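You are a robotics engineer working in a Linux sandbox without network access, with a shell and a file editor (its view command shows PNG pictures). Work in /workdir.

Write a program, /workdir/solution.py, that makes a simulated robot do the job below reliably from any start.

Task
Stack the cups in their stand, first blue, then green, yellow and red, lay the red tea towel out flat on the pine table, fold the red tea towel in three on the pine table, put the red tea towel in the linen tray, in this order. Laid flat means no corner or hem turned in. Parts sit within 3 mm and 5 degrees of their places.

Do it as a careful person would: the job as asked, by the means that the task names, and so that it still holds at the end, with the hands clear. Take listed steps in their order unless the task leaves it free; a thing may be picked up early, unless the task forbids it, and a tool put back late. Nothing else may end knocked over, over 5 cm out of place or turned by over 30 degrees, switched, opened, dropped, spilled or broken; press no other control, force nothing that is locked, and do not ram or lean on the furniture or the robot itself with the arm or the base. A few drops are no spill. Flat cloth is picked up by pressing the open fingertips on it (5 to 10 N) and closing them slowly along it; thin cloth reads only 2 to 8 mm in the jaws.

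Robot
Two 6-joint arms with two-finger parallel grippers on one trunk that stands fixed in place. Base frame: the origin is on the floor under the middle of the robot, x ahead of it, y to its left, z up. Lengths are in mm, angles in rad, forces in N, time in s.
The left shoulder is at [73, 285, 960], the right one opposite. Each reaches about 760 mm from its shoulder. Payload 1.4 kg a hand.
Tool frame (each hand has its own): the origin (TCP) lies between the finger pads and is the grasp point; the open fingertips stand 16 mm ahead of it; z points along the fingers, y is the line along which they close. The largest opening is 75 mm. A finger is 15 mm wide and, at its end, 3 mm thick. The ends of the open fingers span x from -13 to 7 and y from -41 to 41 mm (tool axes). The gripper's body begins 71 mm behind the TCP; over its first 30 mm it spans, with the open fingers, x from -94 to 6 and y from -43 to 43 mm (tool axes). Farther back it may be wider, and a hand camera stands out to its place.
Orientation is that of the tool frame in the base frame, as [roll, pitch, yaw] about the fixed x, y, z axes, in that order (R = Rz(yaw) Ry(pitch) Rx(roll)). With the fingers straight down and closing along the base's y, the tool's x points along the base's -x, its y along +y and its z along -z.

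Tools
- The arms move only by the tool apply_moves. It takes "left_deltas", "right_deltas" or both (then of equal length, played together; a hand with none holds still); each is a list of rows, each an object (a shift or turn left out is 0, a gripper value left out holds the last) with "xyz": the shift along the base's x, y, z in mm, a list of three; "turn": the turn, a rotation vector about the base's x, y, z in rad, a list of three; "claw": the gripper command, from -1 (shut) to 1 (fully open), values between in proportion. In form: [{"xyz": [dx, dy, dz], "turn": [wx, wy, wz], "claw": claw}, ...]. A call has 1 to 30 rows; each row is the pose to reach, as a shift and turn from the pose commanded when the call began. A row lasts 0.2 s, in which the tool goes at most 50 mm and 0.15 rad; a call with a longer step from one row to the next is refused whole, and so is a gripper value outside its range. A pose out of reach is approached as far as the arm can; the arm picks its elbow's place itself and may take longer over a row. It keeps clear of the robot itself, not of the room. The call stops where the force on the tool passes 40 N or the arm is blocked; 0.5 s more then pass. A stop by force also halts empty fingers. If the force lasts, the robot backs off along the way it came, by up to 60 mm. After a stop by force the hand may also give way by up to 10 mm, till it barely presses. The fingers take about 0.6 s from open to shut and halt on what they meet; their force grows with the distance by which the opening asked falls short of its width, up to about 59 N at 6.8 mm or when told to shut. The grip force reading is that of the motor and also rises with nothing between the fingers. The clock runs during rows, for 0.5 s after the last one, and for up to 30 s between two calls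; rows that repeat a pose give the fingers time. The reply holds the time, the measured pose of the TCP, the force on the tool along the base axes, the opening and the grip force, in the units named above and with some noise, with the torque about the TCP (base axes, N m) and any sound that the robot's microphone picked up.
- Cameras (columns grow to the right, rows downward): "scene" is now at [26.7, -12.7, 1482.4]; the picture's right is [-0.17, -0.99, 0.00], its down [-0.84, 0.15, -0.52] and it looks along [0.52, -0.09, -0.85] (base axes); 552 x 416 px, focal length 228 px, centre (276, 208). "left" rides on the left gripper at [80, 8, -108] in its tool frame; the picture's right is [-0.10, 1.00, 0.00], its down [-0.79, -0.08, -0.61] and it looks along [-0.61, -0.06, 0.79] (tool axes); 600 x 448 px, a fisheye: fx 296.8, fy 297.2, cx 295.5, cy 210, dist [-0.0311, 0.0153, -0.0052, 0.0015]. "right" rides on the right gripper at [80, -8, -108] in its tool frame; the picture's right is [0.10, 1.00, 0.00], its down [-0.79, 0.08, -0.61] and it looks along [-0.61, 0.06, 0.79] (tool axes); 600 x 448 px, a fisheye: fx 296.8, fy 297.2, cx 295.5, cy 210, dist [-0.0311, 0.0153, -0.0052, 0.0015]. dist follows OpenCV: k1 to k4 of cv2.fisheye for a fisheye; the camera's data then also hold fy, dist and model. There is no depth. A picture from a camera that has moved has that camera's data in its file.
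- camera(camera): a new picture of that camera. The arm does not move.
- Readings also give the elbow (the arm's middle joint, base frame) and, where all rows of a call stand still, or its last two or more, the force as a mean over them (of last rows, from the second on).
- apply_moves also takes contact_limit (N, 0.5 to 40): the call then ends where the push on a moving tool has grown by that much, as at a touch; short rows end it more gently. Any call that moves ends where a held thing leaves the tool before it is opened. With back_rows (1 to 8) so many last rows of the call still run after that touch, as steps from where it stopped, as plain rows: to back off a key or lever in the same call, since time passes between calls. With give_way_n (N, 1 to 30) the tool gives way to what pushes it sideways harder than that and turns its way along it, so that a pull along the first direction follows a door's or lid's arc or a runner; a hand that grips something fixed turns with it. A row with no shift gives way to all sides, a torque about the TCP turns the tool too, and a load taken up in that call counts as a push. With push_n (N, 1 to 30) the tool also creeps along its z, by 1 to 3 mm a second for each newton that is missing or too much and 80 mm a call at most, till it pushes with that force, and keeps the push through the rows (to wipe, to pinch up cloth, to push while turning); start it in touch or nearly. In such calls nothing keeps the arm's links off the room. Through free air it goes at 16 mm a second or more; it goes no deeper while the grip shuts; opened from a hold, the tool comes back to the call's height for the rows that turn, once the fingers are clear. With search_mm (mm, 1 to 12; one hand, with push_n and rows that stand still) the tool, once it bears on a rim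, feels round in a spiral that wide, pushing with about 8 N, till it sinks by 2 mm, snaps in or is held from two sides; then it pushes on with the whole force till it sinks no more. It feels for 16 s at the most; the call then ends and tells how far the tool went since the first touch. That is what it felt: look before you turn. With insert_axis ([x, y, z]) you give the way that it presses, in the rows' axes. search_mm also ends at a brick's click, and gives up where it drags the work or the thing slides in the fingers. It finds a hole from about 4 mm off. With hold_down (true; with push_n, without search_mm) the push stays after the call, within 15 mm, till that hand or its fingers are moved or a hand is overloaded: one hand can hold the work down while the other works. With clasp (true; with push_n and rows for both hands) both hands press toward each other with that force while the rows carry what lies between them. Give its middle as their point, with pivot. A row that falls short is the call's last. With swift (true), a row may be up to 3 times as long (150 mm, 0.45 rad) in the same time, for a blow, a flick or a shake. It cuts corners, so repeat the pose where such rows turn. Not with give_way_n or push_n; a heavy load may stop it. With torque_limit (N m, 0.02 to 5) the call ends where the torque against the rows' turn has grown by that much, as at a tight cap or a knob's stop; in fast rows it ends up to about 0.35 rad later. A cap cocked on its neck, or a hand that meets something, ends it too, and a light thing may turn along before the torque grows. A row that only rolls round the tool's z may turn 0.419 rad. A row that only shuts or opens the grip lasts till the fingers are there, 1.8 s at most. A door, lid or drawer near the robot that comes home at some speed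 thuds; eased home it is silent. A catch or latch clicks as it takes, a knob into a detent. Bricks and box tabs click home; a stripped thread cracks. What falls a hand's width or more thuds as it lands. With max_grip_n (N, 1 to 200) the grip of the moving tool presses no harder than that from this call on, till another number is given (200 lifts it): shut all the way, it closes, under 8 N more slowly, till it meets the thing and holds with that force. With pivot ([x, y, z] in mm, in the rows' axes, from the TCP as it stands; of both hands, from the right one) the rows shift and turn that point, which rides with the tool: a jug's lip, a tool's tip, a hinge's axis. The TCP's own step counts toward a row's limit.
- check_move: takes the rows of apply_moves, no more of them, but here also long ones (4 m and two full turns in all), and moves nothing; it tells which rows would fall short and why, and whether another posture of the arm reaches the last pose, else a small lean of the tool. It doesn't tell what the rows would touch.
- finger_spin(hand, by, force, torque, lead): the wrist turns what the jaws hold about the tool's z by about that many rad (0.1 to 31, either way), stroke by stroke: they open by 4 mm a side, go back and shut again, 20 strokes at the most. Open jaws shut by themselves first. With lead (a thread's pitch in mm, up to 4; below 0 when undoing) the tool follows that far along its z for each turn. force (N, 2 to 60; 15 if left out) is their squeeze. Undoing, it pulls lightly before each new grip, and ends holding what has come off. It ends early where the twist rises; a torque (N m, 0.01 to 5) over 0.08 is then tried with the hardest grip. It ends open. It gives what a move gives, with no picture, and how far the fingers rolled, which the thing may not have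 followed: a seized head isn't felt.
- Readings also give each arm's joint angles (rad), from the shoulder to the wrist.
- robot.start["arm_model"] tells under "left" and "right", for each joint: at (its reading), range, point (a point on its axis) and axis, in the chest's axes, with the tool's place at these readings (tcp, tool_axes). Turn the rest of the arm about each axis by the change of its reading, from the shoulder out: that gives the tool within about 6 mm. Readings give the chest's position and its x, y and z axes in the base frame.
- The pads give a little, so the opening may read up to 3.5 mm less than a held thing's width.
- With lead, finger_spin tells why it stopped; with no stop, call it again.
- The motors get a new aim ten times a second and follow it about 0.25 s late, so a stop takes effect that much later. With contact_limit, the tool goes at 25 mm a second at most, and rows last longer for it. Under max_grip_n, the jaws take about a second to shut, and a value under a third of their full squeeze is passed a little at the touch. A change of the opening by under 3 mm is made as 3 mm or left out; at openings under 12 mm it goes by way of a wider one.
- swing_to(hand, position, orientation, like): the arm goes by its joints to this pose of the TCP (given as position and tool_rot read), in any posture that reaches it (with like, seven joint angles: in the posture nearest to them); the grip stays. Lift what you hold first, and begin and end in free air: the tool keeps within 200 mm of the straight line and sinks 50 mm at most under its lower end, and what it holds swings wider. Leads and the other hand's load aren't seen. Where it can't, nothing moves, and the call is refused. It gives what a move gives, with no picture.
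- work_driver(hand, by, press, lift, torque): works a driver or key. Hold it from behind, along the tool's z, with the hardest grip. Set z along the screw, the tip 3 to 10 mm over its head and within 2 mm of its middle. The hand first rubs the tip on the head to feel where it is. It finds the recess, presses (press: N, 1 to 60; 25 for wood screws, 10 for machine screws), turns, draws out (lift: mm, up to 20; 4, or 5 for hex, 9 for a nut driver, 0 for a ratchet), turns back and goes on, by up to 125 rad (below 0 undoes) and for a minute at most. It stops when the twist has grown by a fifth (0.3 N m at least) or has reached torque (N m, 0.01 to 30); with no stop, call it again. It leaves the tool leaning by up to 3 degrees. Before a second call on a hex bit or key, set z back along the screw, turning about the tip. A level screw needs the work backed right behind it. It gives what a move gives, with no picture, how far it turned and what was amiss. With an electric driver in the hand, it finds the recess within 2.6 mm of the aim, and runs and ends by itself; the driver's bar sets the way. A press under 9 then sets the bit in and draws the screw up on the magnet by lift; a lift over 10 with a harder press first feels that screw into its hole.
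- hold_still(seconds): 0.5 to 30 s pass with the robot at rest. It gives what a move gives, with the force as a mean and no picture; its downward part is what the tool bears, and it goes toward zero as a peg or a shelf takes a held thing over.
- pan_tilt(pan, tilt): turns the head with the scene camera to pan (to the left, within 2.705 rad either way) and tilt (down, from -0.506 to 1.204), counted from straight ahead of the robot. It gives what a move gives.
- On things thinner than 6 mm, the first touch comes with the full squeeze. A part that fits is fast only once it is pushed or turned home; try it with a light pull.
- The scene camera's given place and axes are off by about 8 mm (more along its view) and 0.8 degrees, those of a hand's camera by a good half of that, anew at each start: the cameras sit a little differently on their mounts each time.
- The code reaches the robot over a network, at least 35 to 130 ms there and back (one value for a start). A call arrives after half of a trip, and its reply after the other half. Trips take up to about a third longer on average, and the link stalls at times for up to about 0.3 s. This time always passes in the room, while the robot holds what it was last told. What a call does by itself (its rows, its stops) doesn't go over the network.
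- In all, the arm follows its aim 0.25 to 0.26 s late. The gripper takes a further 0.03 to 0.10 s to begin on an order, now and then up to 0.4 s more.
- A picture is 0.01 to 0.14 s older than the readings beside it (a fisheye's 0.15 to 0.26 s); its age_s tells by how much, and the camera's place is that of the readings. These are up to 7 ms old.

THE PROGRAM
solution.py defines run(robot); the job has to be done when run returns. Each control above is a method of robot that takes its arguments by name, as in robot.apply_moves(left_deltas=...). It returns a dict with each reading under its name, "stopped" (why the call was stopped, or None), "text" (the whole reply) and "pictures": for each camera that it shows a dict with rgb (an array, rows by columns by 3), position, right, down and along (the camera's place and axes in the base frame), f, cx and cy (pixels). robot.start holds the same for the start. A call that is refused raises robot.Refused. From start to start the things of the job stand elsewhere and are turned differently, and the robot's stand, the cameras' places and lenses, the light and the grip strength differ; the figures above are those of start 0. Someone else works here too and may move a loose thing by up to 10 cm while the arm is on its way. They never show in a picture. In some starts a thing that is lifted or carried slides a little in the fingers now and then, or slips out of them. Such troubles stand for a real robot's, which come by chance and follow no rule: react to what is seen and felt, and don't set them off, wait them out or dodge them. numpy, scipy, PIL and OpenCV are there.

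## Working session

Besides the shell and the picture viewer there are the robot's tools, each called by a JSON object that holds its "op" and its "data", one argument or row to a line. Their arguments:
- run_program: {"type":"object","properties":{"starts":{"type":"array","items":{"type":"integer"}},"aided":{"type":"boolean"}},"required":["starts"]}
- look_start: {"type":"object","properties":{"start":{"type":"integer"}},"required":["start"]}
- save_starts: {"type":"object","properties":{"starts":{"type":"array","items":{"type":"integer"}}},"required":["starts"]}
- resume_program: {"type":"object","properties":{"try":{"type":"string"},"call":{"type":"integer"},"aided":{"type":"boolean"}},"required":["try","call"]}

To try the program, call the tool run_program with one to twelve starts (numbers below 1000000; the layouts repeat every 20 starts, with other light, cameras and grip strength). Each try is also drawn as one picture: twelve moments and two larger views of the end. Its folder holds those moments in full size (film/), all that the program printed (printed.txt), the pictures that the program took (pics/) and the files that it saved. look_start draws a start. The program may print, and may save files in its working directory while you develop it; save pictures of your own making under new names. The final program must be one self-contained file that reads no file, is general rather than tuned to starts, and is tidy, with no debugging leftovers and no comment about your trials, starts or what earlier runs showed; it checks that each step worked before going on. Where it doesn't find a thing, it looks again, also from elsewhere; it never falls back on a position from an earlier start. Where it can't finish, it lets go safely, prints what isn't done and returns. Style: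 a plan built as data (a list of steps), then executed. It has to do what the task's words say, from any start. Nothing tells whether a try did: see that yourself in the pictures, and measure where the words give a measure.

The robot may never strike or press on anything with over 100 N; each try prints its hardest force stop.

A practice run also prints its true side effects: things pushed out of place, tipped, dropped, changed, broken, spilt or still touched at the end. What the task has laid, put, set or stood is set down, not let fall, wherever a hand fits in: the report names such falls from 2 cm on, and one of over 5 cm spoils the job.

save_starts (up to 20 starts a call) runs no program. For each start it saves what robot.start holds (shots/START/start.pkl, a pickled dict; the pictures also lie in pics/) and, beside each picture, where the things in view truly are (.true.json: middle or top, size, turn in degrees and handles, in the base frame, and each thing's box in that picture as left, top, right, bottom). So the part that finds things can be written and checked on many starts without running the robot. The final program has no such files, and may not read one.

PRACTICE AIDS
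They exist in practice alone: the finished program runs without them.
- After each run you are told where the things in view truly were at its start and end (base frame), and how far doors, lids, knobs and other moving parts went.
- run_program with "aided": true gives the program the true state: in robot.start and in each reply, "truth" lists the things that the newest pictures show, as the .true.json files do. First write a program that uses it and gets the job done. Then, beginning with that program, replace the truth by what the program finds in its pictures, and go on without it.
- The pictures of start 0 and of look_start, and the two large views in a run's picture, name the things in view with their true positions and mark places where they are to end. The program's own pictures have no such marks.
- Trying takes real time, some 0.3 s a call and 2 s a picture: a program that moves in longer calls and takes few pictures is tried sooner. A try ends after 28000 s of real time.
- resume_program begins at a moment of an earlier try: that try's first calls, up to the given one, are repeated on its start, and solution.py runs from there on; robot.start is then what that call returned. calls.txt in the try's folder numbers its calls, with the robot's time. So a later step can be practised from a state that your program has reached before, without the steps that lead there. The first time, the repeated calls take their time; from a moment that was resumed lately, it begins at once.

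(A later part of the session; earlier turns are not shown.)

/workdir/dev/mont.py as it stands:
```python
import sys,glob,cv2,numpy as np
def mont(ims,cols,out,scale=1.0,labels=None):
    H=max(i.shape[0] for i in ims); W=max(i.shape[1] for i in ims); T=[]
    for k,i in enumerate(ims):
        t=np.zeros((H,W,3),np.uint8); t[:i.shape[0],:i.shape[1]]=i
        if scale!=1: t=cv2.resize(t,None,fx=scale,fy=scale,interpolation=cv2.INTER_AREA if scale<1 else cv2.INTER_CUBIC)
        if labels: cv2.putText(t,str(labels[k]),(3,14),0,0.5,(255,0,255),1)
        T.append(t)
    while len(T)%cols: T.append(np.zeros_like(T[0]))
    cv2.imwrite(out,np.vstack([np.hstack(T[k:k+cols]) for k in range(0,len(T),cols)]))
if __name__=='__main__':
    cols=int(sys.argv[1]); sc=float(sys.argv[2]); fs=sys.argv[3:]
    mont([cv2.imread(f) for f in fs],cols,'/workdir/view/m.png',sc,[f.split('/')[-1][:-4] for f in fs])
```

```bash
cd /workdir && cat src/i_pinching.py; cat src/b_view.py
```

```text
# ---------------------------------------------------------------- handling cloth

SIDE = {"left": 1, "right": -1}
FINGER_END = np.array([2.0, 0.0, 16.0])
TOUCH_Z = TABLE_Z + 6
JOINT_STIFFNESS = 1000 * np.array([80.0, 80.0, 80.0, 10.0, 10.0, 10.0])
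HELD_OPENING, WIPE_OPENING, BRUSH_HEIGHT, SMOOTH_BANK, HAND_SPACING = 0.8, 14.0, 5.0, deg(3.5), 172.0
POSTURES = sorted((0.8 * toe ** 2 + lean ** 2, toe, lean)
                  for toe, lean in product(deg(np.arange(-96, 97, 6)), deg(np.arange(-24, 118, 3))))
PINCH_POSTURES = [(cost, toe, lean) for cost, toe, lean in POSTURES if abs(toe) < deg(55) and lean < deg(64)]


class Spot(NamedTuple):
    """A place for the fingertips. They close across the heading yaw, give or take the play;
    tilt swings them ahead of the robot, bank to its left; sweep is a stroke that they are to make from there."""
    point: np.ndarray
    yaw: float = 0.0
    tilt: float = 0.0
    play: float = np.pi
    bank: float = 0.0
    sweep: np.ndarray = np.zeros(3)

    def at(self, height):
        return self._replace(point=at_height(self.point, TOUCH_Z + height))

    def by(self, shift):
        return self._replace(point=self.point + shift)


def abreast(middle, span, yaw=0.0, toe=0.0, turn=0.0):
    """Spots for both hands side by side, facing yaw; each hand toes in, and both turn, by the angles given."""
    across = heading(yaw + np.pi / 2)
    return {hand: Spot(middle + SIDE[hand] * span / 2 * across, yaw + turn - SIDE[hand] * toe) for hand in HANDS}


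def elbow_room(hand, spots):
    """The way to the other hand, and how far this one may reach out along it."""
    if OTHER[hand] not in spots:
        return UP, np.inf
    gap = level(spots[OTHER[hand]].point - spots[hand].point)
    own, other = (hand_points(50.0) @ tool(spots[name].yaw).T @ unit(gap) for name in (hand, OTHER[hand]))
    return unit(gap), (length(gap) + own.max() + other.min()) / 2 - 9


class Pincher:
    """Takes hold of cloth and moves it."""

    def __init__(self, worker):
        self.worker, self.rig, self.arms = worker, worker.rig, worker.arms
        self.spots, self.holders = {}, set()
        self.heights = None

    def mind_room(self):
        self.heights = self.worker.room.heights({"towel"}, 8.0)
        self.heights[self.heights <= BOARD_TOP] = TABLE_Z - 8

    def posture(self, hand, spots, postures=POSTURES, margin=0.07):
        """Joint angles that put the fingertips on the hand's spot: as upright and as true to its heading
        as the room, the other hand and an easy bend of the elbow allow. None if there are none."""
        point, yaw, tilt, play, bank, sweep = spots[hand]
        way, room = elbow_room(hand, spots)
        joining = self.holders == {OTHER[hand]}
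        points, least, best = np.vstack([hand_points(50.0), FINGER_END]), np.inf, None
        for cost, toe, lean in (posture for posture in postures if abs(posture[1]) < play):
            if cost > least:
                break
            axes = rot([bank, -tilt, 0]) @ tool(yaw + toe, lean)
            pose = point - axes @ FINGER_END + 5 * abs(np.sin(lean)) * UP, axes
            poses = [pose, shifted(pose, sweep)] if sweep.any() else [pose]
            ends = [self.arms[hand].solve(end) for end in poses]
            cost += 4 * max(EASY_ELBOW - min(q[2] for q in ends), 0) ** 2
            if joining and cost < least:
                cost += 0.03 * max(10 - arm_gap(hand, ends[0], self.arms[OTHER[hand]].goal), 0)
            if (cost < least and min(map(joint_margin, ends)) > margin
                    and ((carried(pose, points) - point) @ way).max() < room
                    and all(self.worker.fits(hand, end, self.heights, points, 2.0, margin) for end in poses)):
                least, best = cost, ends[0]
        return best

    def can_pinch(self, hand, spots):
        return self.posture(hand, {**self.spots, **spots}, PINCH_POSTURES) is not None

    def on_floor(self, spot):
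        return spot.at(self.worker.room.floor(spot.point) - TABLE_Z)

    def fingertips(self, hand):
        return carried(self.arms[hand].pose, FINGER_END)

    def joints(self, hand):
        """Joint angles for the hand's spot, or for one a little above it."""
        for rise in (0, 10, 20, 45):
            q = self.posture(hand, {**self.spots, hand: self.spots[hand].by(rise * UP)})
            if q is not None:
                return q
        raise Slip("the %s hand cannot reach %s" % (hand, np.round(self.spots[hand].point)))

    def glide(self, *stages, step=22.0, opening=None, free=True):
        """Takes the fingertips along straight lines through the stages, each a spot for every hand."""
        tracks, before = {hand: [self.arms[hand].goal] for hand in stages[0]}, dict(self.spots)
        try:
            for stage in stages:
                parts = int(max(length(spot.point - self.spots[hand].point) for hand, spot in stage.items()) / 45) + 1
                first = dict(self.spots)
                for share in np.linspace(0, 1, parts + 1)[1:]:
                    self.spots.update({hand: Spot(*(a + share * (b - a) for a, b in zip(first[hand], spot)))
                                       for hand, spot in stage.items()})
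                    goals = {hand: self.joints(hand) for hand in stage}
                    rows = max(max(length(forward(hand, q)[0] - forward(hand, tracks[hand][-1])[0]) / step,
                                   np.abs(q - tracks[hand][-1]).max() / (0.006 * step)) for hand, q in goals.items())
                    for hand, q in goals.items():
                        tracks[hand] += list(np.linspace(tracks[hand][-1], q, max(round(rows), 1) + 1)[1:])
        except Slip:
            self.spots = before
            raise
        claws = None if opening is None else {hand: [claw_for(opening)] for hand in tracks}
        done = self.rig.follow({hand: track[1:] for hand, track in tracks.items()}, claws, free)
        if not done:
            self.spots.update({hand: self.spots[hand]._replace(point=self.fingertips(hand)) for hand in tracks})
        return done

    def carry(self, *stages, step=20.0):
        """A glide during which the cloth has to stay in the fingers."""
        for _ in range(3):
            done = self.glide(*stages, step=step, free=False)
            if self.holding(self.holders) != self.holders:
                raise Slip("the towel slipped")
            if done:
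                return
            hand = min(stages[0])
            stages = stages[np.argmin([length(stage[hand].point - self.spots[hand].point) for stage in stages]):]
        raise Slip("the hands were stopped on their way")

    def moved(self, hands, shift):
        return {hand: self.spots[hand].by(shift) for hand in hands}

    def hover(self, spots):
        """Brings the open hands to where their fingers point at the spots from a little way off."""
        self.spots.update({hand: spot.by(10 * UP) for hand, spot in spots.items()})
        poses = {hand: self.arms[hand].pose_at(self.joints(hand)) for hand in spots}
        poses = {hand: shifted(pose, 10 * UP - 85 * pose[1][:, 2]) for hand, pose in poses.items()}
        self.spots.update({hand: spots[hand]._replace(point=carried(pose, FINGER_END)) for hand, pose in poses.items()})
        self.rig.follow({hand: self.worker.route(hand, pose) for hand, pose in poses.items()}, {hand: [1.0] for hand in spots})

    def bear(self, hand, force, shifts):
        """Joint aims that take the goal through the shifts and press the fingertips down without
        letting them slide."""
        arm = self.arms[hand]
        track = [arm.solve(shifted(arm.pose_at(arm.goal), shift)) for shift in shifts]
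        arm.goal = track[-1]
        give = jacobian(hand, arm.goal)[:3].T @ -UP / JOINT_STIFFNESS
        return [aim + part * give for aim, part in zip(arm.aims(track)[0], np.broadcast_to(force, len(track)))]

    def press(self, hands, force):
        """Presses the fingertips down on their spots, going deeper till the table is felt."""
        for hand in hands:
            self.arms[hand].goal = self.joints(hand)
        done = self.rig.send({hand: self.bear(hand, force * np.linspace(0, 1, 4), np.zeros((4, 3))) for hand in hands})
        for _ in range(3):
            hands = [hand for hand in hands if self.arms[hand].force[2] < 0.55 * force]
            if not done or not hands:
                break
            done = self.rig.send({hand: self.bear(hand, force, [-3.5 * UP]) for hand in hands})
        return done

    def stroke(self, shifts, force, *openings):
        """Moves the pressing fingertips along the cloth, a row for each opening."""
        shares = np.linspace(0, 1, len(openings) + 1)[1:, None]
        self.spots.update({hand: self.spots[hand].by(shift)._replace(sweep=np.zeros(3)) for hand, shift in shifts.items()})
        return self.rig.send({hand: self.bear(hand, force, shares * shift) for hand, shift in shifts.items()},
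                             {hand: [claw_for(opening) for opening in openings] for hand in shifts})

    def work_fingers(self, hands, *openings):
        return self.rig.call([{hand: (self.arms[hand].aim, claw_for(opening)) for hand in hands} for opening in openings], {})

    def pinch(self, spots, opening, force, feeds=None):
        """Presses the fingertips on the cloth, shuts them and lifts them a little. While it shuts,
        a hand moves along its feed, so that one finger leaves the cloth under it where it is."""
        self.glide({hand: spot.by(55 * UP) for hand, spot in spots.items()}, opening=opening)
        pressed = self.glide({hand: spot.by(8 * UP) for hand, spot in spots.items()}, step=13.0, free=False)
        self.spots.update(spots)
        pressed = self.press(spots, force if pressed else force / 2)
        trace("pressed", *[err(self.rig, hand) for hand in spots])
        if not (pressed and feeds and self.stroke({hand: feeds[hand] * opening / 2 for hand in spots}, force, 0.0, 0.0)):
            self.work_fingers(spots, 0.0)
        trace("pinched", *[err(self.rig, hand) for hand in spots])
        for _ in range(2):
            if self.glide({hand: self.spots[hand].at(30) for hand in spots}, step=12.0, free=False):
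                break
        self.holders |= self.holding(spots)
        for hand in spots: trace("PINCH", hand, opening, force, bool(feeds), "roll %.0f lean %.0f elbow %.2f" % (np.degrees(self.arms[hand].q[5]), np.degrees(np.arccos(-self.arms[hand].pose[1][2, 2])), self.arms[hand].q[2]), self.arms[hand].opening)

    def holding(self, hands):
        return {hand for hand in hands if self.arms[hand].opening > HELD_OPENING}

    def rise(self, hands):
        self.holders -= set(hands)
        with suppress(Slip):
            self.glide(self.moved(hands, 25 * UP), self.moved(hands, 90 * UP), step=18.0, free=False)

    def let_go(self, hands, opening=40.0):
        self.work_fingers(hands, opening / 2, opening)
        self.rise(hands)

    def smooth_out(self, ways, opening, force):
        """Lets go with the fingertips on the table, so that the outer finger, which bears more, draws the pleat out."""
        self.spots.update({hand: self.on_floor(self.spots[hand])._replace(bank=-SMOOTH_BANK * way[1])
                           for hand, way in ways.items()})
        self.press(ways, force)
        trace("smooth", *[err(self.rig, hand) for hand in ways])
        openings = np.linspace(0, opening, 5)
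        if not self.stroke({hand: way * opening / 2 for hand, way in ways.items()}, force, *openings[1:]):
            self.work_fingers(ways, opening)
        trace("smoothed", *[err(self.rig, hand) for hand in ways])
        self.rise(ways)

    def touch(self, spots, force, opening):
        """Brings the fingertips down on the spots and presses them there."""
        spots = {hand: self.on_floor(spot) for hand, spot in spots.items()}
        if not all(self.can_pinch(hand, spots) for hand in spots):
            raise Slip("there is no room to wipe")
        self.glide({hand: spot.by(45 * UP) for hand, spot in spots.items()}, opening=opening)
        self.glide({hand: spot.by(8 * UP) for hand, spot in spots.items()}, step=13.0, free=False)
        self.spots.update(spots)
        return self.press(spots, force)

    def wipe(self, spots, force, opening=WIPE_OPENING):
        """Draws the cloth along with the fingertips, by the sweep of each spot."""
        shifts = {hand: spot.sweep for hand, spot in spots.items()}
        if self.touch(spots, force, opening):
            trace("wipe", *[err(self.rig, hand) for hand in spots])
            self.stroke(shifts, force, *[opening] * int(max(map(length, shifts.values())) / 8 + 2))
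        trace("wiped", *shifts.values(), *[err(self.rig, hand) for hand in spots])
        self.rise(spots)

    def brush(self, hand, spot, shift, force):
        """Feels for the table, then passes just above it, so that only cloth that stands up is taken along."""
        if self.touch({hand: spot}, force, WIPE_OPENING):
            spot = spot.at(self.fingertips(hand)[2] + BRUSH_HEIGHT - TOUCH_Z)
            self.glide({hand: spot}, {hand: spot.by(shift - 18 * unit(shift))}, {hand: spot.by(shift)}, step=10.0, free=False)
        trace("brushed", shift, err(self.rig, hand))
        self.rise([hand])

    def shake(self):
        """Shakes the hanging cloth out."""
        self.rig.call([{hand: (shifted(self.arms[hand].aim, -drop * UP), None) for hand in self.holders}
                       for drop in (120, 120, 0, 0) * 4], {"swift": True})

    def park(self, hands=HANDS):
        self.spots = {hand: spot for hand, spot in self.spots.items() if hand not in hands}
        self.worker.park(hands)

    def span(self):
        return length(self.spots["left"].point - self.spots["right"].point)

    def make_way(self, hands):
        """Lifts and parts hands that have pinched too close together for the arms to move freely."""
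        gaps = {hand: level(self.spots[hand].point - self.spots[OTHER[hand]].point) for hand in hands}
        if length(gaps[hands[0]]) < HAND_SPACING:
            self.carry({hand: self.spots[hand].by((HAND_SPACING * unit(gap) - gap) / len(hands) + 90 * UP)
                        for hand, gap in gaps.items()})

    def stretch(self, most):
        """Parts the hands till the cloth between them pulls; returns how far apart they then are."""
        while True:
            across = unit(self.spots["left"].point - self.spots["right"].point)
            apart = length(self.fingertips("left") - self.fingertips("right"))
            trace("stretch", self.span(), apart, self.arms["left"].opening, self.arms["right"].opening)
            if self.span() - apart > 14 or self.span() > most:
                return apart
            self.carry({hand: self.spots[hand].by(13 * SIDE[hand] * across) for hand in HANDS}, step=14.0)


# ---------------------------------------------------------------- pictures

WOOD_CHROMA = np.array([0.215, 0.375])
FINGER_TIP = np.array([5.0, 39.3, 16.0])


def sample(image, pixels, outside=0.0):
    """Bilinear samples of an image at pixel positions of any shape."""
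    flat = np.nan_to_num(np.asarray(pixels, np.float32), nan=-9.0).reshape(-1, 2)
    padded = np.resize(flat, (-(-len(flat) // 1024), 1024, 2))
    values = cv2.remap(image, np.clip(padded, -9, 3000), None, cv2.INTER_LINEAR,
                       borderValue=(outside,) * 4)
    return values.reshape(-1, *image.shape[2:])[:len(flat)].reshape(pixels.shape[:-1] + image.shape[2:])


def blur(image, sigma):
    return cv2.GaussianBlur(image, (0, 0), sigma)


def ramp(values, low, high):
    return np.clip((values - low) / (high - low), 0, 1).astype(np.float32)


class View:
    """One picture, with the pose of its camera in the world."""

    def __init__(self, name, picture, arm=None):
        self.name, self.picture = name, picture
        if arm:
            self.q, self.opening, self.tool, self.read_tool = arm.q, arm.opening, arm.pose, arm.reading
        self.fisheye = picture.get("model") == "fisheye"
        self.focal = np.array([picture["f"], picture.get("fy", picture["f"])], float)
        self.centre = np.array([picture["cx"], picture["cy"]], float)
        u, _, vt = np.linalg.svd(np.array([picture[k] for k in ("right", "down", "along")], float).T)
        self.given = np.array(picture["position"], float), u @ vt
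        self.position, self.axes = self.given
        self.rgb = np.asarray(picture["rgb"])
        logs = np.log(blur(self.rgb.astype(np.float32), 0.6) + 8)
        self.light = logs.mean(2)
        self.chroma = np.dstack([logs[..., 0] - logs[..., 1], logs[..., 1] - logs[..., 2]])
        self.derived = {}
        self.clear = self.lens()

    def lens(self):
        """1 where the lens shows anything."""
        rim = 1.045 * self.focal[0] if self.fisheye else np.inf
        return (length(self.pixel_grid() - self.centre) < rim).astype(np.float32)

    def pixel_grid(self):
        return np.dstack(np.meshgrid(*map(np.arange, self.light.shape[::-1]))).astype(np.float32)

    def bent(self, angle):
        square, k = angle * angle, self.picture["dist"]
        return angle * (1 + square * (k[0] + square * (k[1] + square * (k[2] + square * k[3]))))

    def project(self, points):
        local = (np.asarray(points, float) - self.position) @ self.axes
        if not self.fisheye:
            return self.centre + self.focal * local[..., :2] / np.maximum(local[..., 2:], 1.0)
        radius = length(local[..., :2])[..., None] + 1e-9
        return self.centre + self.focal * self.bent(np.arctan2(radius, local[..., 2:])) * local[..., :2] / radius

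    def own_rays(self, pixels):
        """Unit rays through pixels, in the camera's axes."""
        flat = (np.asarray(pixels, float) - self.centre) / self.focal
        depth = np.ones(flat.shape[:-1] + (1,))
        if self.fisheye:
            radius = length(flat)[..., None] + 1e-9
            angle = radius.copy()
            for _ in range(4):
                angle += radius - self.bent(angle)
            flat, depth = flat / radius * np.sin(angle), np.cos(angle)
        return unit(np.concatenate([flat, depth], -1))

    def rays(self, pixels):
        return self.own_rays(pixels) @ self.axes.T

    def look(self, image, points, outside=0.0):
        return sample(image, self.project(points), outside)

    def sees(self, points):
        return self.look(self.clear, points) > 0.99

    def features(self):
        return np.dstack([0.7 * self.light, 1.5 * self.chroma])

    def normals(self, points, outward):
        """Pixels of outline points and the outline's unit normals there, pointing outward.

        outward holds two world vectors for each point: the tangent, and a way out of the shape."""
        pixels = self.project(points)
        tangent = unit(self.project(points + outward[:, 0]) - pixels)
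        normal = np.c_[-tangent[:, 1], tangent[:, 0]]
        away = ((self.project(points + outward[:, 1]) - pixels) * normal).sum(1)
        return pixels, normal * np.where(away < 0, -1, 1)[:, None]

    def cover(self, points, grow=0):
        """Mask of the convex hull of world points."""
        mask = np.zeros(self.light.shape, np.uint8)
        pixels = np.clip(self.project(points.reshape(-1, 3)), -2000, 2000)
        cv2.fillConvexPoly(mask, cv2.convexHull(np.round(pixels * 8).astype(np.int32)), 1, shift=3)
        return cv2.dilate(mask, np.ones((2 * grow + 1,) * 2, np.uint8)) > 0

    def mask_gripper(self, position, axes):
        """Marks the pixels that this camera's own hand covers."""
        self.clear = self.lens()
        for part in gripper_parts(self.opening)[:5]:
            self.clear[self.cover(position + lattice(part, 15.0) @ axes.T, 3)] = 0


def derived(make):
    """Lets a view keep the last two images that were made from it."""
    @wraps(make)
    def image(view, *options):
        if (make, options) not in view.derived:
            view.derived = dict([*view.derived.items(), ((make, options), make(view, *options).astype(np.float32))][-2:])
        return view.derived[make, options]
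    return image


def box(xs, ys, zs):
    return np.array([[x, y, z] for x in xs for y in ys for z in zs], float)


def lattice(corners, step):
    """Points at most a step apart on all lines between the corners of a convex part."""
    lines = [np.linspace(a, b, int(length(a - b) / step) + 2) for a, b in combinations(corners, 2)]
    return np.vstack(lines)


def gripper_parts(opening):
    """Corners of the hand's convex parts in tool axes: fingers, palm, wrist, camera and its stalk."""
    tip = np.array([[7, 0, 16], [7, 3, 16], [-3, 0, 16], [-3, 3, 16], [8, 0, -8], [7, 9, -8], [-26, 0, -8], [-26, 6, -8]])
    root = np.array([[8, 0, -8], [7, 9, -8], [-26, 0, -8], [-26, 6, -8], [9, 0, -66], [9, 27, -58], [8, 20, -36],
                     [-92, 0, -54], [-92, 24, -54]])
    fingers = [(part + [0, opening / 2, 0]) * [1, side, 1] for part in (tip, root) for side in (1, -1)]
    return fingers + [box((6, -94), (-45, 45), (-66, -88)), box((-14, -128), (-45, 45), (-140, -215)),
                      box((-14, -93), (-32, 32), (-85, -140)),
                      np.array([[x, y, z] for x, z in ((91, -107), (102, -123), (84, -140), (68, -119)) for y in (-22, 22)]),
                      box((-14, 75), (-12, 12), (-121, -129))]


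def strongest_step(profiles, offsets, sharpness=0.3):
    """Where each sampled profile of edge strength peaks, and how strongly."""
    index = (profiles * np.exp(-sharpness * (offsets / offsets[-1]) ** 2)).argmax(1)
    inside = (index > 0) & (index < len(offsets) - 1)
    return offsets[index], profiles[np.arange(len(index)), index] * inside


def finger_tip_pixels(views):
    """Pixels of the open fingertips, from pictures with differing backgrounds; None if unclear."""
    view = views[0]
    light = np.max([np.log(blur(v.rgb.astype(np.float32), 0.7).max(2) + 8) for v in views], 0)
    position, axes = view.tool
    shifts = np.dstack(np.meshgrid(*[np.arange(-14, 14.1, 0.5)] * 2)).reshape(-1, 1, 2)
    found = []
    for side in (1, -1):
        outline = np.array([[-9, -1.2, 0], [0, -1.2, 0], [0, 1.2, 0], [-2, 7.5, -17]]) * [1, side, 1]
        tip = FINGER_TIP * [1, side, 1]
        corners = view.project(position + (tip + outline) @ axes.T)
        points, normals = [], []
        for a, b, count in zip(corners, corners[1:], (10, 8, 10)):
            points += [a + (b - a) * t for t in np.linspace(0.15, 0.85, count)]
            normals += [unit([b[1] - a[1], a[0] - b[0]]) * side] * count
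        points, normals = np.array(points) + shifts, 1.5 * np.array(normals)
        score = np.clip(sample(light, points + normals) - sample(light, points - normals), -0.2, 1.5).mean(1)
        if score.max() < 0.15:
            return None
        found.append(view.project(position + axes @ tip) + shifts[score.argmax(), 0])
    return np.array(found)
```

```bash
cd /workdir && cat dev/flaw.py dev/rejected.py dev/curls.py dev/mendtest.py dev/zoomc.py; cat dev/harness.py | head -60; head -30 runs/052_*224/calls.txt; nproc; cat src/g_worker.py | sed -n 1,187p
```

```text
import sys; sys.path.insert(0,'/workdir/dev')
from load import *
import glob
rows=[]
for pat in sys.argv[1:]:
  for d in sorted(glob.glob('/workdir/runs/%s*'%pat)):
    run=d.split('/')[-1]
    try: calls=[int(l.split()[0]) for l in open(d+'/trace.txt') if ' SURVEY ' in l and float(l.split()[3])>0.84]
    except Exception: continue
    if not calls: continue
    try: log,V,cal,table=cal_views(run,set(calls))
    except Exception as e: print(run,e); continue
    for i,v in V.items():
        o=Outline(v,Slab(table.centre,table.yaw,table.half+30,CLOTH_Z)); t0=time.time(); f=o.flaw(TOWEL_HALF); s=o.fitted(TOWEL_HALF)
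        t=[t for t in v.truth or [] if 'towel' in t['name']]
        if not t: continue
        t=t[0]; C=np.array(t['own_corners'],float)
        print(run,i,'%.2f sz %.3f gap %.1f at'%(t['lies_open'],o.size,f.gap),s.local(f.place).round(),'off %.0f'%table.outside(o.border).max(),length(C-np.roll(C,-1,0)).round(),'t%.2f'%(time.time()-t0),flush=True)
# rejected.py RUN [skip]: outlines whose end was rejected, with the tips that a peak finder takes
import sys,re; sys.path.insert(0,'/workdir/dev')
from load import *
ims=[];lab=[]; skip=int(sys.argv[2]) if len(sys.argv)>2 else 0
for d in sorted(glob.glob('/workdir/runs/%s_*'%sys.argv[1])):
    run=d.split('/')[-1]; L=[l.split() for l in open(d+'/trace.txt').read().splitlines()]; items=[]
    for i,p in enumerate(L):
        if len(p)>3 and p[2]=='end' and L[i+1][2:4]==['DO','crown']: items.append((int(p[0]),deg(float(p[3]))))
    if not items: continue
    log,V,cal,table=cal_views(run,{n for n,_ in items})
    for b,facing in items:
        v=V[b]; o=Outline(v,Slab(table.centre,table.yaw,table.half+30,CLOTH_Z)); c=o.rectangle().centre
        ys=np.arange(c[1]+300,c[1]-300,-2.); xs=np.arange(c[0]+270,c[0]-270,-2.)
        g=np.dstack([*np.meshgrid(xs,ys,indexing='ij'),np.full((len(xs),len(ys)),742.)]); px=v.project(g).astype(np.float32)
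        im=cv2.remap(v.rgb[...,::-1],px[...,0],px[...,1],cv2.INTER_CUBIC).copy(); t=[t for t in v.truth or [] if 'towel' in t['name']]
        P=lambda c:(int((ys[0]-c[1])/2),int((xs[0]-c[0])/2))
        for k,c in enumerate(t[0]['own_corners'] if t else []):
            p=P(c); cv2.circle(im,p,3,(255,255,0),1); cv2.putText(im,str(k),(p[0]+3,p[1]-3),0,0.4,(255,255,0),1)
        one=o.extreme(heading(facing-deg(45))); depth=o.border@heading(facing+deg(45))
        peaks=o.border[depth==ndimage.maximum_filter1d(depth,21,mode='wrap')]
        peaks=[p for p in peaks if 150<length(p-one)<325]; s=''
        cv2.circle(im,P(one),6,(0,255,0),1)
        if peaks:
            two=max(peaks,key=lambda p:p@heading(facing+deg(45))); cv2.circle(im,P(two),6,(0,255,0),1); s='%.0f a%.0f %.0f'%(length(two-one),np.degrees(o.angle(one)),np.degrees(o.angle(two)))
        ims.append(im); lab.append('%s %d %.2f %s'%(run[-3:],b,o.size,s))
print(len(ims)); mont(ims[skip:skip+30],5,'/workdir/view/m.png',1,lab[skip:skip+30])
# curls.py RUN...: per corner, after each lay-out, its height and shortfall (truth)
import sys,re,glob,numpy as np
for run in sys.argv[1:]:
  for d in sorted(glob.glob('/workdir/runs/%s_*'%run)):
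    try: L=open(d+'/trace.txt').read().splitlines()
    except Exception: continue
    last=None; out=[]
    for l in L:
        p=l.split()
        if len(p)>3 and p[2]=='DO': last=p[3]
        if len(p)>3 and p[2]=='SURVEY' and 'TRUE' in l and last=='away':
            last=None
            m=re.search(r'TRUE ([\d.]+) top (\d+) (\[\[.*?\]\])',l); op=float(m[1]); c=np.array(eval(m[3]),float)
            if op<0.9: continue
            far=np.argsort(-c[:,0])[:2]
            out.append('%s:'%p[0]+','.join('%s%d'%('F' if k in far else 'n',c[k,2]-741) for k in range(4)))
    print(d.split('/')[-1],' '.join(out))
import sys,time; sys.path.insert(0,'/workdir/dev')
from state import *
import load
G=Worker.__init__.__globals__
def call(s,rows,options):
    for h,(pose,claw) in rows[-1].items():
        a=s.arms[h]; a.aim=pose; a.q=a.goal.copy(); a.force=np.array([0,0,10.]); a.opening=14
    return True
Rig.call=call
Launderer.sharpen=lambda L,h,c,d:setattr(c,'angle',2.3) or True
msgs=[]
G['trace']=lambda tag,*a: msgs.append((tag,)+tuple(np.round(x,0).tolist() if isinstance(x,(np.ndarray,float)) else x for x in a if not(isinstance(x,str) and len(x)>8))) if tag in('MEND','wiped','brushed') else None
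G['err']=lambda *a:'..........'; G['truth_text']=lambda:''
for a in sys.argv[1:]:
    run,calls=a.split(':'); calls=[int(c) for c in calls.split(',')]
    log,V,cal,table=cal_views(run,set(calls))
    for c in calls:
        mended=[]
        for k in range(2):
            w=worker_at(run,c); L=Launderer(w); L.find_lane(); o=Outline(V[c],Slab(table.centre,table.yaw,table.half+30,CLOTH_Z))
            msgs.clear(); t=time.time()
            try: L.mend_corner(o,mended); L.hands.park(); r='ok'
            except Slip as e: r=str(e)
            print(run[-3:],c,k,r,'%.1fs'%(time.time()-t),msgs)
# zoomc.py RUN_startN:call:cornerindex ... : zoom on a true corner in a picture
import sys; sys.path.insert(0,'/workdir/dev')
from load import *
ims=[];lab=[]
for a in sys.argv[1:]:
    run,call,k=a.split(':'); call=int(call); k=int(k)
    log,V,cal,table=cal_views(run,{call})
    v=V[call]
    t=[t for t in v.truth or [] if 'towel' in t['name']][0]
    c=np.array(t['own_corners'][k],float)
    p=v.project(c[None])[0]
    r=45
    im=cv2.getRectSubPix(np.ascontiguousarray(v.rgb[...,::-1]),(2*r,2*r),(float(p[0]),float(p[1])))
    im=cv2.resize(im,(380,380),interpolation=cv2.INTER_CUBIC)
    im=np.clip(im*1.3,0,255).astype(np.uint8)
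    cv2.circle(im,(190,190),3,(255,255,0),1)
    ims.append(im); lab.append('%s %d z%d'%(run[-3:],call,c[2]))
mont(ims,4,'/workdir/view/m.png',1,lab)

import pickle as _pk, os as _os, copy as _copy, sys as _sys, traceback as _tb
np.set_printoptions(precision=2,suppress=True,linewidth=200)
SPY=[None]
def _plain(x):
    if isinstance(x,(Body,Slab)): return (type(x).__name__,{k:_plain(v) for k,v in x.__dict__.items()})
    if isinstance(x,dict): return {k:_plain(v) for k,v in x.items()}
    return _copy.deepcopy(x)
def _unplain(x):
    if isinstance(x,tuple) and len(x)==2 and isinstance(x[0],str) and x[0] in('Body','Slab','Cup'): return globals()[x[0]](**x[1])
    if isinstance(x,dict): return {k:_unplain(v) for k,v in x.items()}
    return x
class Spy:
    """dev only: records every call, and the worker's state after it"""
    def __init__(s,robot):
        s._r=robot; s.start=robot.start; s.Refused=robot.Refused; s.log=open('log.pk2','wb'); _pk.dump((0,'start',{},robot.start),s.log); s.limit=1e9; s.n=0; s.truth=robot.start.get('truth'); s.w=None; s.states={}; s.extra={}
        SPY[0]=s; s.file=open('trace.txt','w'); s.clock=0
    def snap(s):
        w=s.w
        if w is None or w.room is None: return
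        s.states[s.n]=dict(cal=_plain(w.rig.calibration.__dict__),arms={h:_plain({k:v for k,v in a.__dict__.items() if k!='calibration'}) for h,a in w.arms.items()},
            room=_plain({k:v for k,v in w.room.__dict__.items() if k not in('grid','heap')}),heap=tuple(i.astype(np.int16) for i in np.nonzero(w.room.heap))+(w.room.heap[w.room.heap>0].astype(np.uint8),),extra=_plain(s.extra))
    def __getattr__(s,name):
        f=getattr(s._r,name)
        def call(**kw):
            s.snap(); s.n+=1
            
            if s.clock>s.limit: raise KeyboardInterrupt
            r=f(**kw); _pk.dump((s.n,name,kw,r),s.log); s.clock=r.get('clock',s.clock)
            if r.get('truth') and r.get('pictures'): s.truth=r['truth']
            if r.get('stopped'): trace('[stopped]',r['stopped'][:150])
            return r
        return call
    def save(s):
        s.snap(); s.log.close(); _pk.dump(s.states,open('states.pkl','wb')); s.file.close()
        if s.w and s.w.room: _pk.dump((s.w.rig.calibration.__dict__,s.w.room.table.__dict__),open('cal2.pkl','wb'))
def begin(robot,run=None,call=None):
    spy=Spy(robot)
    if run: spy.start=_pk.load(open('/workdir/runs/013_start12/log.pkl','rb'))[0][2] if 'left_position' not in robot.start else robot.start
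    w=spy.w=Worker(spy)
    if run:
        st=_pk.load(open('/workdir/runs/%s/states.pkl'%run,'rb'))[call]; spy.n=call; spy.extra=_unplain(st['extra'])
        w.rig.calibration.__dict__.update(st['cal'])
        for h in HANDS: w.arms[h].__dict__.update(st['arms'][h])
        room=_unplain(st['room']); w.room=Room(room['table']); w.room.__dict__.update(room); w.room.heap[st['heap'][:2]]=st['heap'][2]
    return spy,w
def guarded(spy,f):
    try: f()
    except Failure as e: print('FAIL',e); trace('FAIL',e)
    except KeyboardInterrupt: print('TIME LIMIT'); trace('FAIL','time limit')
    except Exception: print(_tb.format_exc()[-1500:])
    finally:
        import resource; trace('END','MB',resource.getrusage(resource.RUSAGE_SELF).ru_maxrss//1024,'cpu',resource.getrusage(resource.RUSAGE_SELF).ru_utime); spy.save()
def T(name): return [t for t in SPY[0].truth or [] if name in t['name']]
def err(rig,h):
    a=rig.arms[h]; p,R=a.pose; g,G=a.pose_at(a.goal)
    return 'pos %s err %s rot %s F %s open %.1f'%(p.round(1),(p-g).round(1),np.degrees(turn_of(R@G.T)).round(1),a.force,a.opening)
def _dots(im,px,col,s=1,o=(0,0),r=1):
    for u in (np.asarray(px).reshape(-1,2)-o+.5)*s-.5:
        if np.all(np.abs(u)<5000): cv2.circle(im,tuple(np.round(u*8).astype(int)),int(r*8),col,-1,cv2.LINE_AA,3)
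1 1.1 s pan_tilt
2 3.8 s apply_moves
3 3.9 s camera
4 4.1 s camera
5 6.4 s apply_moves
6 6.5 s camera
7 6.7 s camera
8 9.3 s apply_moves
9 9.4 s camera
10 9.6 s camera
11 12.1 s apply_moves
12 12.3 s camera
13 12.4 s camera
14 15.1 s apply_moves
15 15.3 s camera
16 15.5 s camera
17 19.4 s apply_moves
18 19.5 s camera
19 19.7 s camera
20 23.4 s apply_moves
21 23.5 s camera
22 23.7 s camera
23 25.4 s apply_moves
24 25.5 s camera
25 25.7 s camera
26 28.0 s apply_moves
27 28.1 s camera
28 28.3 s camera
29 28.5 s camera
30 58.6 s camera
2


# ---------------------------------------------------------------- looking round and getting about

SURVEY = (((300, -330, 1000), 0, 15), ((340, -290, 875), 0, 25), ((330, -300, 1120), 0, 40), ((470, -300, 990), 0, 48),
          ((390, -260, 975), 55, 20), ((370, -380, 975), -50, 15), ((300, -170, 975), 20, 0), ((255, -290, 975), 0, 0))
OUTLOOKS = ((0, 0, 0), (10, 60, 35), (-30, -50, 60))
PARK = ((250, -450, 980), -35, 12)
LIMB = 42.0 * np.array([[0, 0, -1], [0.8, 0, -0.6], [-0.8, 0, -0.6], [0, 0.8, -0.6], [0, -0.8, -0.6]])


def sided(hand, position, yaw, lean):
    """A pose given for the right hand, in degrees, or its mirror image for the left."""
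    side = 1 if hand == "right" else -1
    return np.array(position, float) * [1, side, 1], tool(side * deg(yaw), deg(lean))


def shifted(pose, shift):
    return pose[0] + shift, pose[1]


def within_reach(arm, pose):
    """Joint angles for a pose; one that is too far off is drawn in towards the shoulder."""
    q, inward = arm.solve(pose), unit(level(SHOULDER[arm.hand] - pose[0]))
    if q[2] < JOINT_LOW[2] + 0.04:
        far, near = 0.0, 256.0
        while near - far > 1:
            middle = (far + near) / 2
            far, near = (middle, near) if arm.solve(shifted(pose, middle * inward))[2] < JOINT_LOW[2] + 0.04 else (far, middle)
        q = arm.solve(shifted(pose, near * inward))
    return np.clip(q, JOINT_LOW + 0.04, JOINT_HIGH - 0.04)


def joint_line(hand, start, end):
    way = length(forward(hand, end)[0] - forward(hand, start)[0])
    return list(np.linspace(start, end, int(max(np.abs(end - start).max() / 0.11, way / 36)) + 2)[1:])


class Worker:
    """Keeps track of the room and takes the hands through it."""

    def __init__(self, robot):
        self.rig = Rig(robot)
        self.arms = self.rig.arms
        self.room = None

    def tour(self, poses, outlook):
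        """Pictures of both hands' cameras from poses that lie above everything on the table,
        moved by the outlook, and last one of the scene camera with the hands parked."""
        views = []
        for pose in [(np.add(position, outlook), yaw, lean) for position, yaw, lean in poses] + [PARK]:
            goals = {hand: within_reach(arm, sided(hand, *pose)) for hand, arm in self.arms.items()}
            self.rig.follow({hand: joint_line(hand, self.arms[hand].goal, q) for hand, q in goals.items()})
            views += [self.rig.look(hand) for hand in HANDS]
        return views + [self.rig.look("scene")]

    def calibrate(self):
        """Finds the table, corrects arms and cameras against it, and takes stock of what is on it."""
        self.rig.read(self.rig.robot.pan_tilt(pan=0.0, tilt=1.02))
        for outlook in OUTLOOKS:
            views = self.tour(SURVEY, outlook)
            table = best_rectangle(views[-1], views[-1].features(), np.array([510.0, 0.0]), (420, 720), TABLE_HALF,
                                   TABLE_Z, deg(np.arange(-8, 8.1, 1)))
            agree = self.rig.calibration.solve(views, table)
            trace("AGREE", *agree.values())
            if min(agree.values()) > 0.2:
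                break
        else:
            raise Failure("the cameras do not agree on the table")
        self.room = Room(table)
        if self.take_stock(views):
            self.search(OUTLOOKS[::-1])

    def take_stock(self, views):
        """Finds all things in the views of a tour; returns the names of those that are not seen."""
        room, table = self.room, self.room.table
        room.board = find_board(views[-1], table) or room.board
        tray = first(find_tray(view, table, 0.7 if view.fisheye else 0.4) for view in views[::-1])
        room.tray = tray or room.tray
        cups = {colour: find_cup(colour, views, table) for colour in CUP_CHROMA if colour not in room.stacked}
        hidden = [cup.world(CUP_BODY) for cup in cups.values() if cup]
        stand = first(find_stand(views, table, hidden, list(CUP_CHROMA)[:len(room.stacked) + more]) for more in (0, 1))
        if stand:
            room.move_stand(stand)
            for colour in list(cups)[:1]:
                if shows_cup(views, colour, room.seat(0, seat_height(len(room.stacked))).position):
                    room.stacked[colour] = min(range(4), key=lambda gap: room.seat(gap, 0).axes[0, 0])
                    del cups[colour]
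        room.cups = {colour: cup for colour, cup in cups.items() if cup}
        room.find_heap(views)
        for colour, cup in room.cups.items(): trace("found", colour, cup, cup.sure)
        trace("STOCK", room.stand, list(room.stacked))
        things = {"tray": tray, "stand": stand, **{colour + " cup": cup for colour, cup in cups.items()}}
        return [name for name, thing in things.items() if thing is None]

    def search(self, outlooks=OUTLOOKS):
        """Finds all things anew, looking from other places too where one of them is not seen."""
        for outlook in outlooks:
            self.park()
            missing = self.take_stock(self.tour(SURVEY[3:], outlook))
            if not missing:
                return
        raise Failure("not to be seen: " + ", ".join(missing))

    def stand_moves(self, view):
        """None if the scene camera shows the stand in its place, else the spots where it may be now."""
        room = self.room
        spots = stand_spots([view], room.table, list(room.stacked))
        trace("standspots", np.array([spot - room.stand.position for spot in spots]))
        away = unit(level(room.stand.position - view.position))
        shifts = [level(spot - room.stand.position) for spot in spots]
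        return None if any(length(shift - 0.45 * (shift @ away) * away) < 17 for shift in shifts) else spots

    def all_in_place(self):
        """Whether the scene camera shows the loose cups, the heap and the stand where they are thought to be."""
        room, view = self.room, self.rig.look("scene")
        room.board = find_board(view, room.table) or room.board
        heap = room.grid[room.heap > 0] + room.heap[room.heap > 0][:, None] / 2 * UP
        return (all([shows_cup([view], colour, upright(cup).position, 0.42) for colour, cup in room.cups.items()])
                and view.look(cloth_mask(view), heap).sum() > 0.7 * len(heap) and self.stand_moves(view) is None)

    def follow_stock(self, view):
        """Follows, with the scene camera, the tray, the board and the pile of cups."""
        room = self.room
        room.tray = find_tray(view, room.table, 0.85) or room.tray
        room.board = find_board(view, room.table) or room.board
        spots = self.stand_moves(view)
        if room.stacked and spots:
            room.move_stand(replace(room.stand, position=spots[0]))

    def body_points(self, hand, q, points):
        """World points of the hand, of what it holds (points, in tool axes) and of the forearm."""
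        elbow, wrist, centre = chain(hand, q)[0][2:5] + self.rig.calibration.shift[hand]
        arm = np.vstack([np.linspace(centre, wrist, 4), np.linspace(wrist, elbow, 10)])
        return np.vstack([carried(self.arms[hand].pose_at(q), points), (arm[:, None] + LIMB).reshape(-1, 3)])

    def fits(self, hand, pose, heights, points, gap=4.0, margin=0.07):
        """Whether the hand reaches a pose and has room there."""
        q = self.arms[hand].solve(pose)
        return joint_margin(q) > margin and self.room.clearance(heights, self.body_points(hand, q, points)) > gap

    def route(self, hand, pose, without=(), load=None, wary=True):
        """Joint track that rises, crosses as low as is clear, and comes down on the pose."""
        arm = self.arms[hand]
        heights, points = self.room.heights(without, 16.0, wary), hand_points(75.0)
        points = points if load is None else np.vstack([points, load])
        ends = arm.pose_at(arm.goal), pose
        for top in np.arange(min(end[0][2] for end in ends), 1150, 12.0):
            lifts = [[within_reach(arm, (at_height(position, z), axes))
                      for z in np.linspace(position[2], max(position[2], top), int(max(top - position[2], 0) / 24) + 2)]
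                     for position, axes in ends]
            across = [lifts[0][-1]] + joint_line(hand, lifts[0][-1], lifts[1][-1])
            fine = np.linspace(across[0], across[-1], 3 * len(across))
            if all(self.room.clearance(heights, self.body_points(hand, q, points)) > 12 for q in fine):
                return lifts[0][1:] + across + lifts[1][::-1]
        raise Failure("no free way for the %s hand" % hand)

    def travel(self, hand, pose, claw=None, **options):
        track = self.route(hand, pose, **options)
        if not self.rig.follow({hand: track + track[-1:]}, None if claw is None else {hand: [claw]}):
            raise Slip("the %s hand was stopped on its way" % hand)

    def part_arms(self, hands, wanted):
        """Draws the hands, step by step, out of the other arm's way, till the gap is as wanted."""
        heights, points = self.room.heights({"towel"}), hand_points(75.0)
        for hand in list(hands) * 5:
            arm, other = self.arms[hand], self.arms[OTHER[hand]]
            if arm_gap(hand, arm.q, other.q) > wanted:
                return
            steps = [shifted(arm.pose, 25 * unit(way)) for way in product((-1, 0, 1), repeat=3) if any(way)]
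            steps = [pose for pose in steps if self.fits(hand, pose, heights, points, margin=0.03)]
            trace("part", hand, arm_gap(hand, arm.q, other.q), len(steps))
            if steps:
                self.rig.move(hand, max(steps, key=lambda pose: arm_gap(hand, arm.solve(pose), other.q)), free=False)

    def park(self, hands=HANDS):
        """Takes the open hands out of the scene camera's view of the table."""
        for gap in (-8.0, 25.0, 45.0, 60.0):
            away = [hand for hand in hands if length(self.arms[hand].pose[0] - sided(hand, *PARK)[0]) > 30]
            if away:
                self.part_arms(away, gap)
                self.rig.follow({hand: self.route(hand, sided(hand, *PARK)) for hand in away}, {hand: [1.0] for hand in away})

    def grip(self, hand, claw, force=200.0):
        """Works the fingers with the arm at rest; returns the opening."""
        self.rig.call([{hand: (self.arms[hand].aim, claw)}] * 3, {"max_grip_n": force})
        return self.arms[hand].opening
```

```bash
cd /workdir && cat dev/load.py | head -70; cat runs/052_*224/pics/841_scene.json; echo; cat runs/052_*224/pics/844_left.json; grep -n "def redness" -A12 src/*.py; grep -n "def clear_of" -A10 src/*.py; grep -n "class Slab" -A50 src/*.py | head -70; ls runs/052_*224
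```

```text
import glob,sys
sys.path.insert(0,'/workdir/dev')
for _f in sorted(glob.glob('/workdir/src/*.py')): exec(compile(open(_f).read(),_f,'exec'))
import pickle,json,time
from mont import mont
np.set_printoptions(precision=2,suppress=True,linewidth=200)
def read_pose(r,h): return np.array(r[h+'_position'],float),Rotation.from_euler('xyz',r[h+'_tool_rot']).as_matrix()
def dots(im,px,col=(255,255,0),s=1,o=(0,0),r=1):
    for u in (np.asarray(px).reshape(-1,2)-o+.5)*s-.5:
        if np.all(np.abs(u)<5000): cv2.circle(im,tuple(np.round(u*8).astype(int)),int(r*8),col,-1,cv2.LINE_AA,3)
def crop(v,c,w,s):
    x,y=np.clip(np.round(c),0,[599,447]).astype(int); im=cv2.copyMakeBorder(v.rgb[...,::-1],w,w+60,w,w+60,0)[y:y+2*w,x:x+2*w]
    return cv2.resize(im,None,fx=s,fy=s,interpolation=cv2.INTER_CUBIC),(x-w,y-w)
TR=[]; LOUD=[False]
def trace(*a):
    TR.append(a)
    if LOUD[0]: print(*[('%s y%.0f t%.1f m%.2f'%(x.position.round(1),np.degrees(x.yaw),np.degrees(x.tilt),x.match) if isinstance(x,Body) else x) for x in a if not isinstance(x,View)])
def read_log(run):
    import os
    if os.path.exists('/workdir/runs/%s/log.pkl'%run): return pickle.load(open('/workdir/runs/%s/log.pkl'%run,'rb'))
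    f=open('/workdir/runs/%s/log.pk2'%run,'rb'); log=[]
    while True:
        try: e=pickle.load(f)
        except Exception: return log
        if e[0]>len(log): log=log+[None]*(e[0]-len(log))
        log.append(e[1:])
def load_views(run,upto=None):
    """all pictures of a logged run as uncalibrated Views (with .truth, .idx)"""
    log=read_log(run); V=[]; arms=None
    for i,e in enumerate(log):
        if e is None: continue
        n,kw,r=e
        if arms is None: cal=Calibration(); arms={h:Arm(h,r,cal) for h in HANDS}
        if 'left_position' in r:
            for h in HANDS:
                a=arms[h]
                for row in kw.get(h+'_deltas',[]): a.drag(inverse(h,a.aim[0]+row['xyz'],rot(row['turn'])@a.aim[1])[0],JOINT_FRICTION[0])
                if kw.get(h+'_deltas'): a.aim=(a.aim[0]+row['xyz'],rot(row['turn'])@a.aim[1])
                a.read(r)
                if n=='swing_to' and kw['hand']==h: a.aim=a.reading
            last=r
        for name,p in r.get('pictures',{}).items():
            if upto is not None and i not in upto: continue
            v=View(name,p,arms.get(name))
            v.truth=r.get('truth'); v.idx=i; v.last=last; V.append(v)
    return log,V
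def truth_of(V,name):
    for v in V:
        t=[t for t in v.truth or [] if name in t['name']]
        if t: return t
def cal_views(run,upto=None):
    log,V=load_views(run,upto); cal=Calibration(); c,t=pickle.load(open('/workdir/runs/%s/cal2.pkl'%run,'rb')); cal.__dict__.update(c)
    for v in V: cal.finish(v)
    return log,{v.idx:v for v in V},cal,Slab(**t)
{"position": [28.1, 0.0, 1482.7], "right": [0.0004, -1.0, 0.0], "down": [-0.8507, -0.0004, -0.5256], "along": [0.5256, 0.0002, -0.8507], "f": 244.0, "cx": 276.0, "cy": 208.0, "age_s": 0.033}
{"position": [432.3, 68.4, 967.5], "right": [-0.9969, 0.0663, -0.0425], "down": [0.0301, 0.8192, 0.5728], "along": [0.0727, 0.5698, -0.8186], "f": 296.8, "cx": 295.5, "cy": 210.0, "fy": 297.2, "dist": [-0.0311, 0.0153, -0.0052, 0.0015], "model": "fisheye", "age_s": 0.223}src/d_things.py:104:def redness(view):
src/d_things.py-105-    return view.chroma[..., 0] - view.chroma[..., 1]
src/d_things.py-106-
src/d_things.py-107-
src/d_things.py-108-@derived
src/d_things.py-109-def greyness(view):
src/d_things.py-110-    """Per pixel, 1 on grey things and 0 on the pine top or anything more colourful."""
src/d_things.py-111-    grid = Slab(np.array([500.0, 0.0]), 0.0, np.array([200.0, 450.0]), TABLE_Z).grid(12.0)
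src/d_things.py-112-    strength = length(view.chroma - [0.03, 0.06]).astype(np.float32)
src/d_things.py-113-    seen = view.look(strength, grid[view.sees(grid)])
src/d_things.py-114-    wood = np.clip(np.median(seen), 0.2, 0.45) if len(seen) > 50 else 0.37
src/d_things.py-115-    return 1 - ramp(strength / wood, 0.3, 0.95)
src/d_things.py-116-
src/d_things.py:406:def clear_of(view, hidden):
src/d_things.py-407-    """1 where a picture shows neither the hand nor any of the convex point sets."""
src/d_things.py-408-    clear = view.clear.copy()
src/d_things.py-409-    for points in hidden:
src/d_things.py-410-        clear[view.cover(points, 3)] = 0
src/d_things.py-411-    return clear
src/d_things.py-412-
src/d_things.py-413-
src/d_things.py-414-def fit_wires(stand, shifts, turns, scores_of):
src/d_things.py-415-    """The stand moved by the best of the shifts and turns, which are given in its own axes."""
src/d_things.py-416-    changes = np.array(list(product(shifts, turns)))
src/c_calibration.py:10:class Slab:
src/c_calibration.py-11-    """A rectangle lying level: the table, the draining board or the tray."""
src/c_calibration.py-12-    centre: np.ndarray
src/c_calibration.py-13-    yaw: float
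src/c_calibration.py-14-    half: np.ndarray
src/c_calibration.py-15-    top: float
src/c_calibration.py-16-
src/c_calibration.py-17-    def local(self, points):
src/c_calibration.py-18-        return ((np.asarray(points, float) - at_height(self.centre, 0)) @ rot_z(self.yaw))[..., :2]
src/c_calibration.py-19-
src/c_calibration.py-20-    def world(self, points, z=None):
src/c_calibration.py-21-        points = np.asarray(points, float)
src/c_calibration.py-22-        flat = np.concatenate([points, np.zeros(points.shape[:-1] + (1,))], -1)
src/c_calibration.py-23-        return flat @ rot_z(self.yaw).T + at_height(self.centre, self.top if z is None else z)
src/c_calibration.py-24-
src/c_calibration.py-25-    def outside(self, points):
src/c_calibration.py-26-        """Signed level distance of points from the rim; negative within it."""
src/c_calibration.py-27-        over = np.abs(self.local(points)) - self.half
src/c_calibration.py-28-        return length(np.maximum(over, 0)) + np.minimum(over.max(-1), 0)
src/c_calibration.py-29-
src/c_calibration.py-30-    def rim(self, step, trim=10.0):
src/c_calibration.py-31-        """Local points along the four sides, and the outward direction at each."""
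src/c_calibration.py-32-        points, outward = [], []
src/c_calibration.py-33-        for axis in (0, 1):
src/c_calibration.py-34-            along = np.arange(trim - self.half[1 - axis], self.half[1 - axis] - trim, step)
src/c_calibration.py-35-            for sign in (1, -1):
src/c_calibration.py-36-                normal = np.eye(2)[axis] * sign
src/c_calibration.py-37-                points.append(normal * self.half + along[:, None] * np.eye(2)[1 - axis])
src/c_calibration.py-38-                outward.append(np.tile(normal, (len(along), 1)))
src/c_calibration.py-39-        return np.vstack(points), np.vstack(outward)
src/c_calibration.py-40-
src/c_calibration.py-41-    def grid(self, step, inset=0.0):
src/c_calibration.py-42-        spans = [np.arange(inset - h, h - inset + 0.01, step) for h in self.half]
src/c_calibration.py-43-        return self.world(np.stack(np.meshgrid(*spans, indexing="ij"), -1))
src/c_calibration.py-44-
src/c_calibration.py-45-
src/c_calibration.py-46-def best_rectangle(view, image, centre, span, half, z, yaws, step=4.0):
src/c_calibration.py-47-    """The rectangle of the given size whose rim shows the strongest steps in the image."""
src/c_calibration.py-48-    size = np.round(np.asarray(half) / step).astype(int)
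src/c_calibration.py-49-    best = (-np.inf, None)
src/c_calibration.py-50-    for yaw in yaws:
src/c_calibration.py-51-        area = Slab(centre, yaw, np.asarray(span, float), z)
src/c_calibration.py-52-        grid = area.grid(step)
src/c_calibration.py-53-        plan = view.look(image, grid)
src/c_calibration.py-54-        seen = ndimage.minimum_filter(view.look(view.clear, grid), 3)
src/c_calibration.py-55-        score = 0
src/c_calibration.py-56-        for axis in (0, 1):
src/c_calibration.py-57-            steps = np.minimum(length(np.gradient(plan, axis=axis)), 0.1) * seen
src/c_calibration.py-58-            lines = ndimage.uniform_filter1d(steps, 2 * size[1 - axis], 1 - axis, mode="constant")
src/c_calibration.py-59-            lines = ndimage.maximum_filter1d(lines, 3, axis) + lines
src/c_calibration.py-60-            score = score + np.roll(lines, size[axis], axis) + np.roll(lines, -size[axis], axis)
calls.txt
film
film.png
pics
printed.txt
solution.py
```

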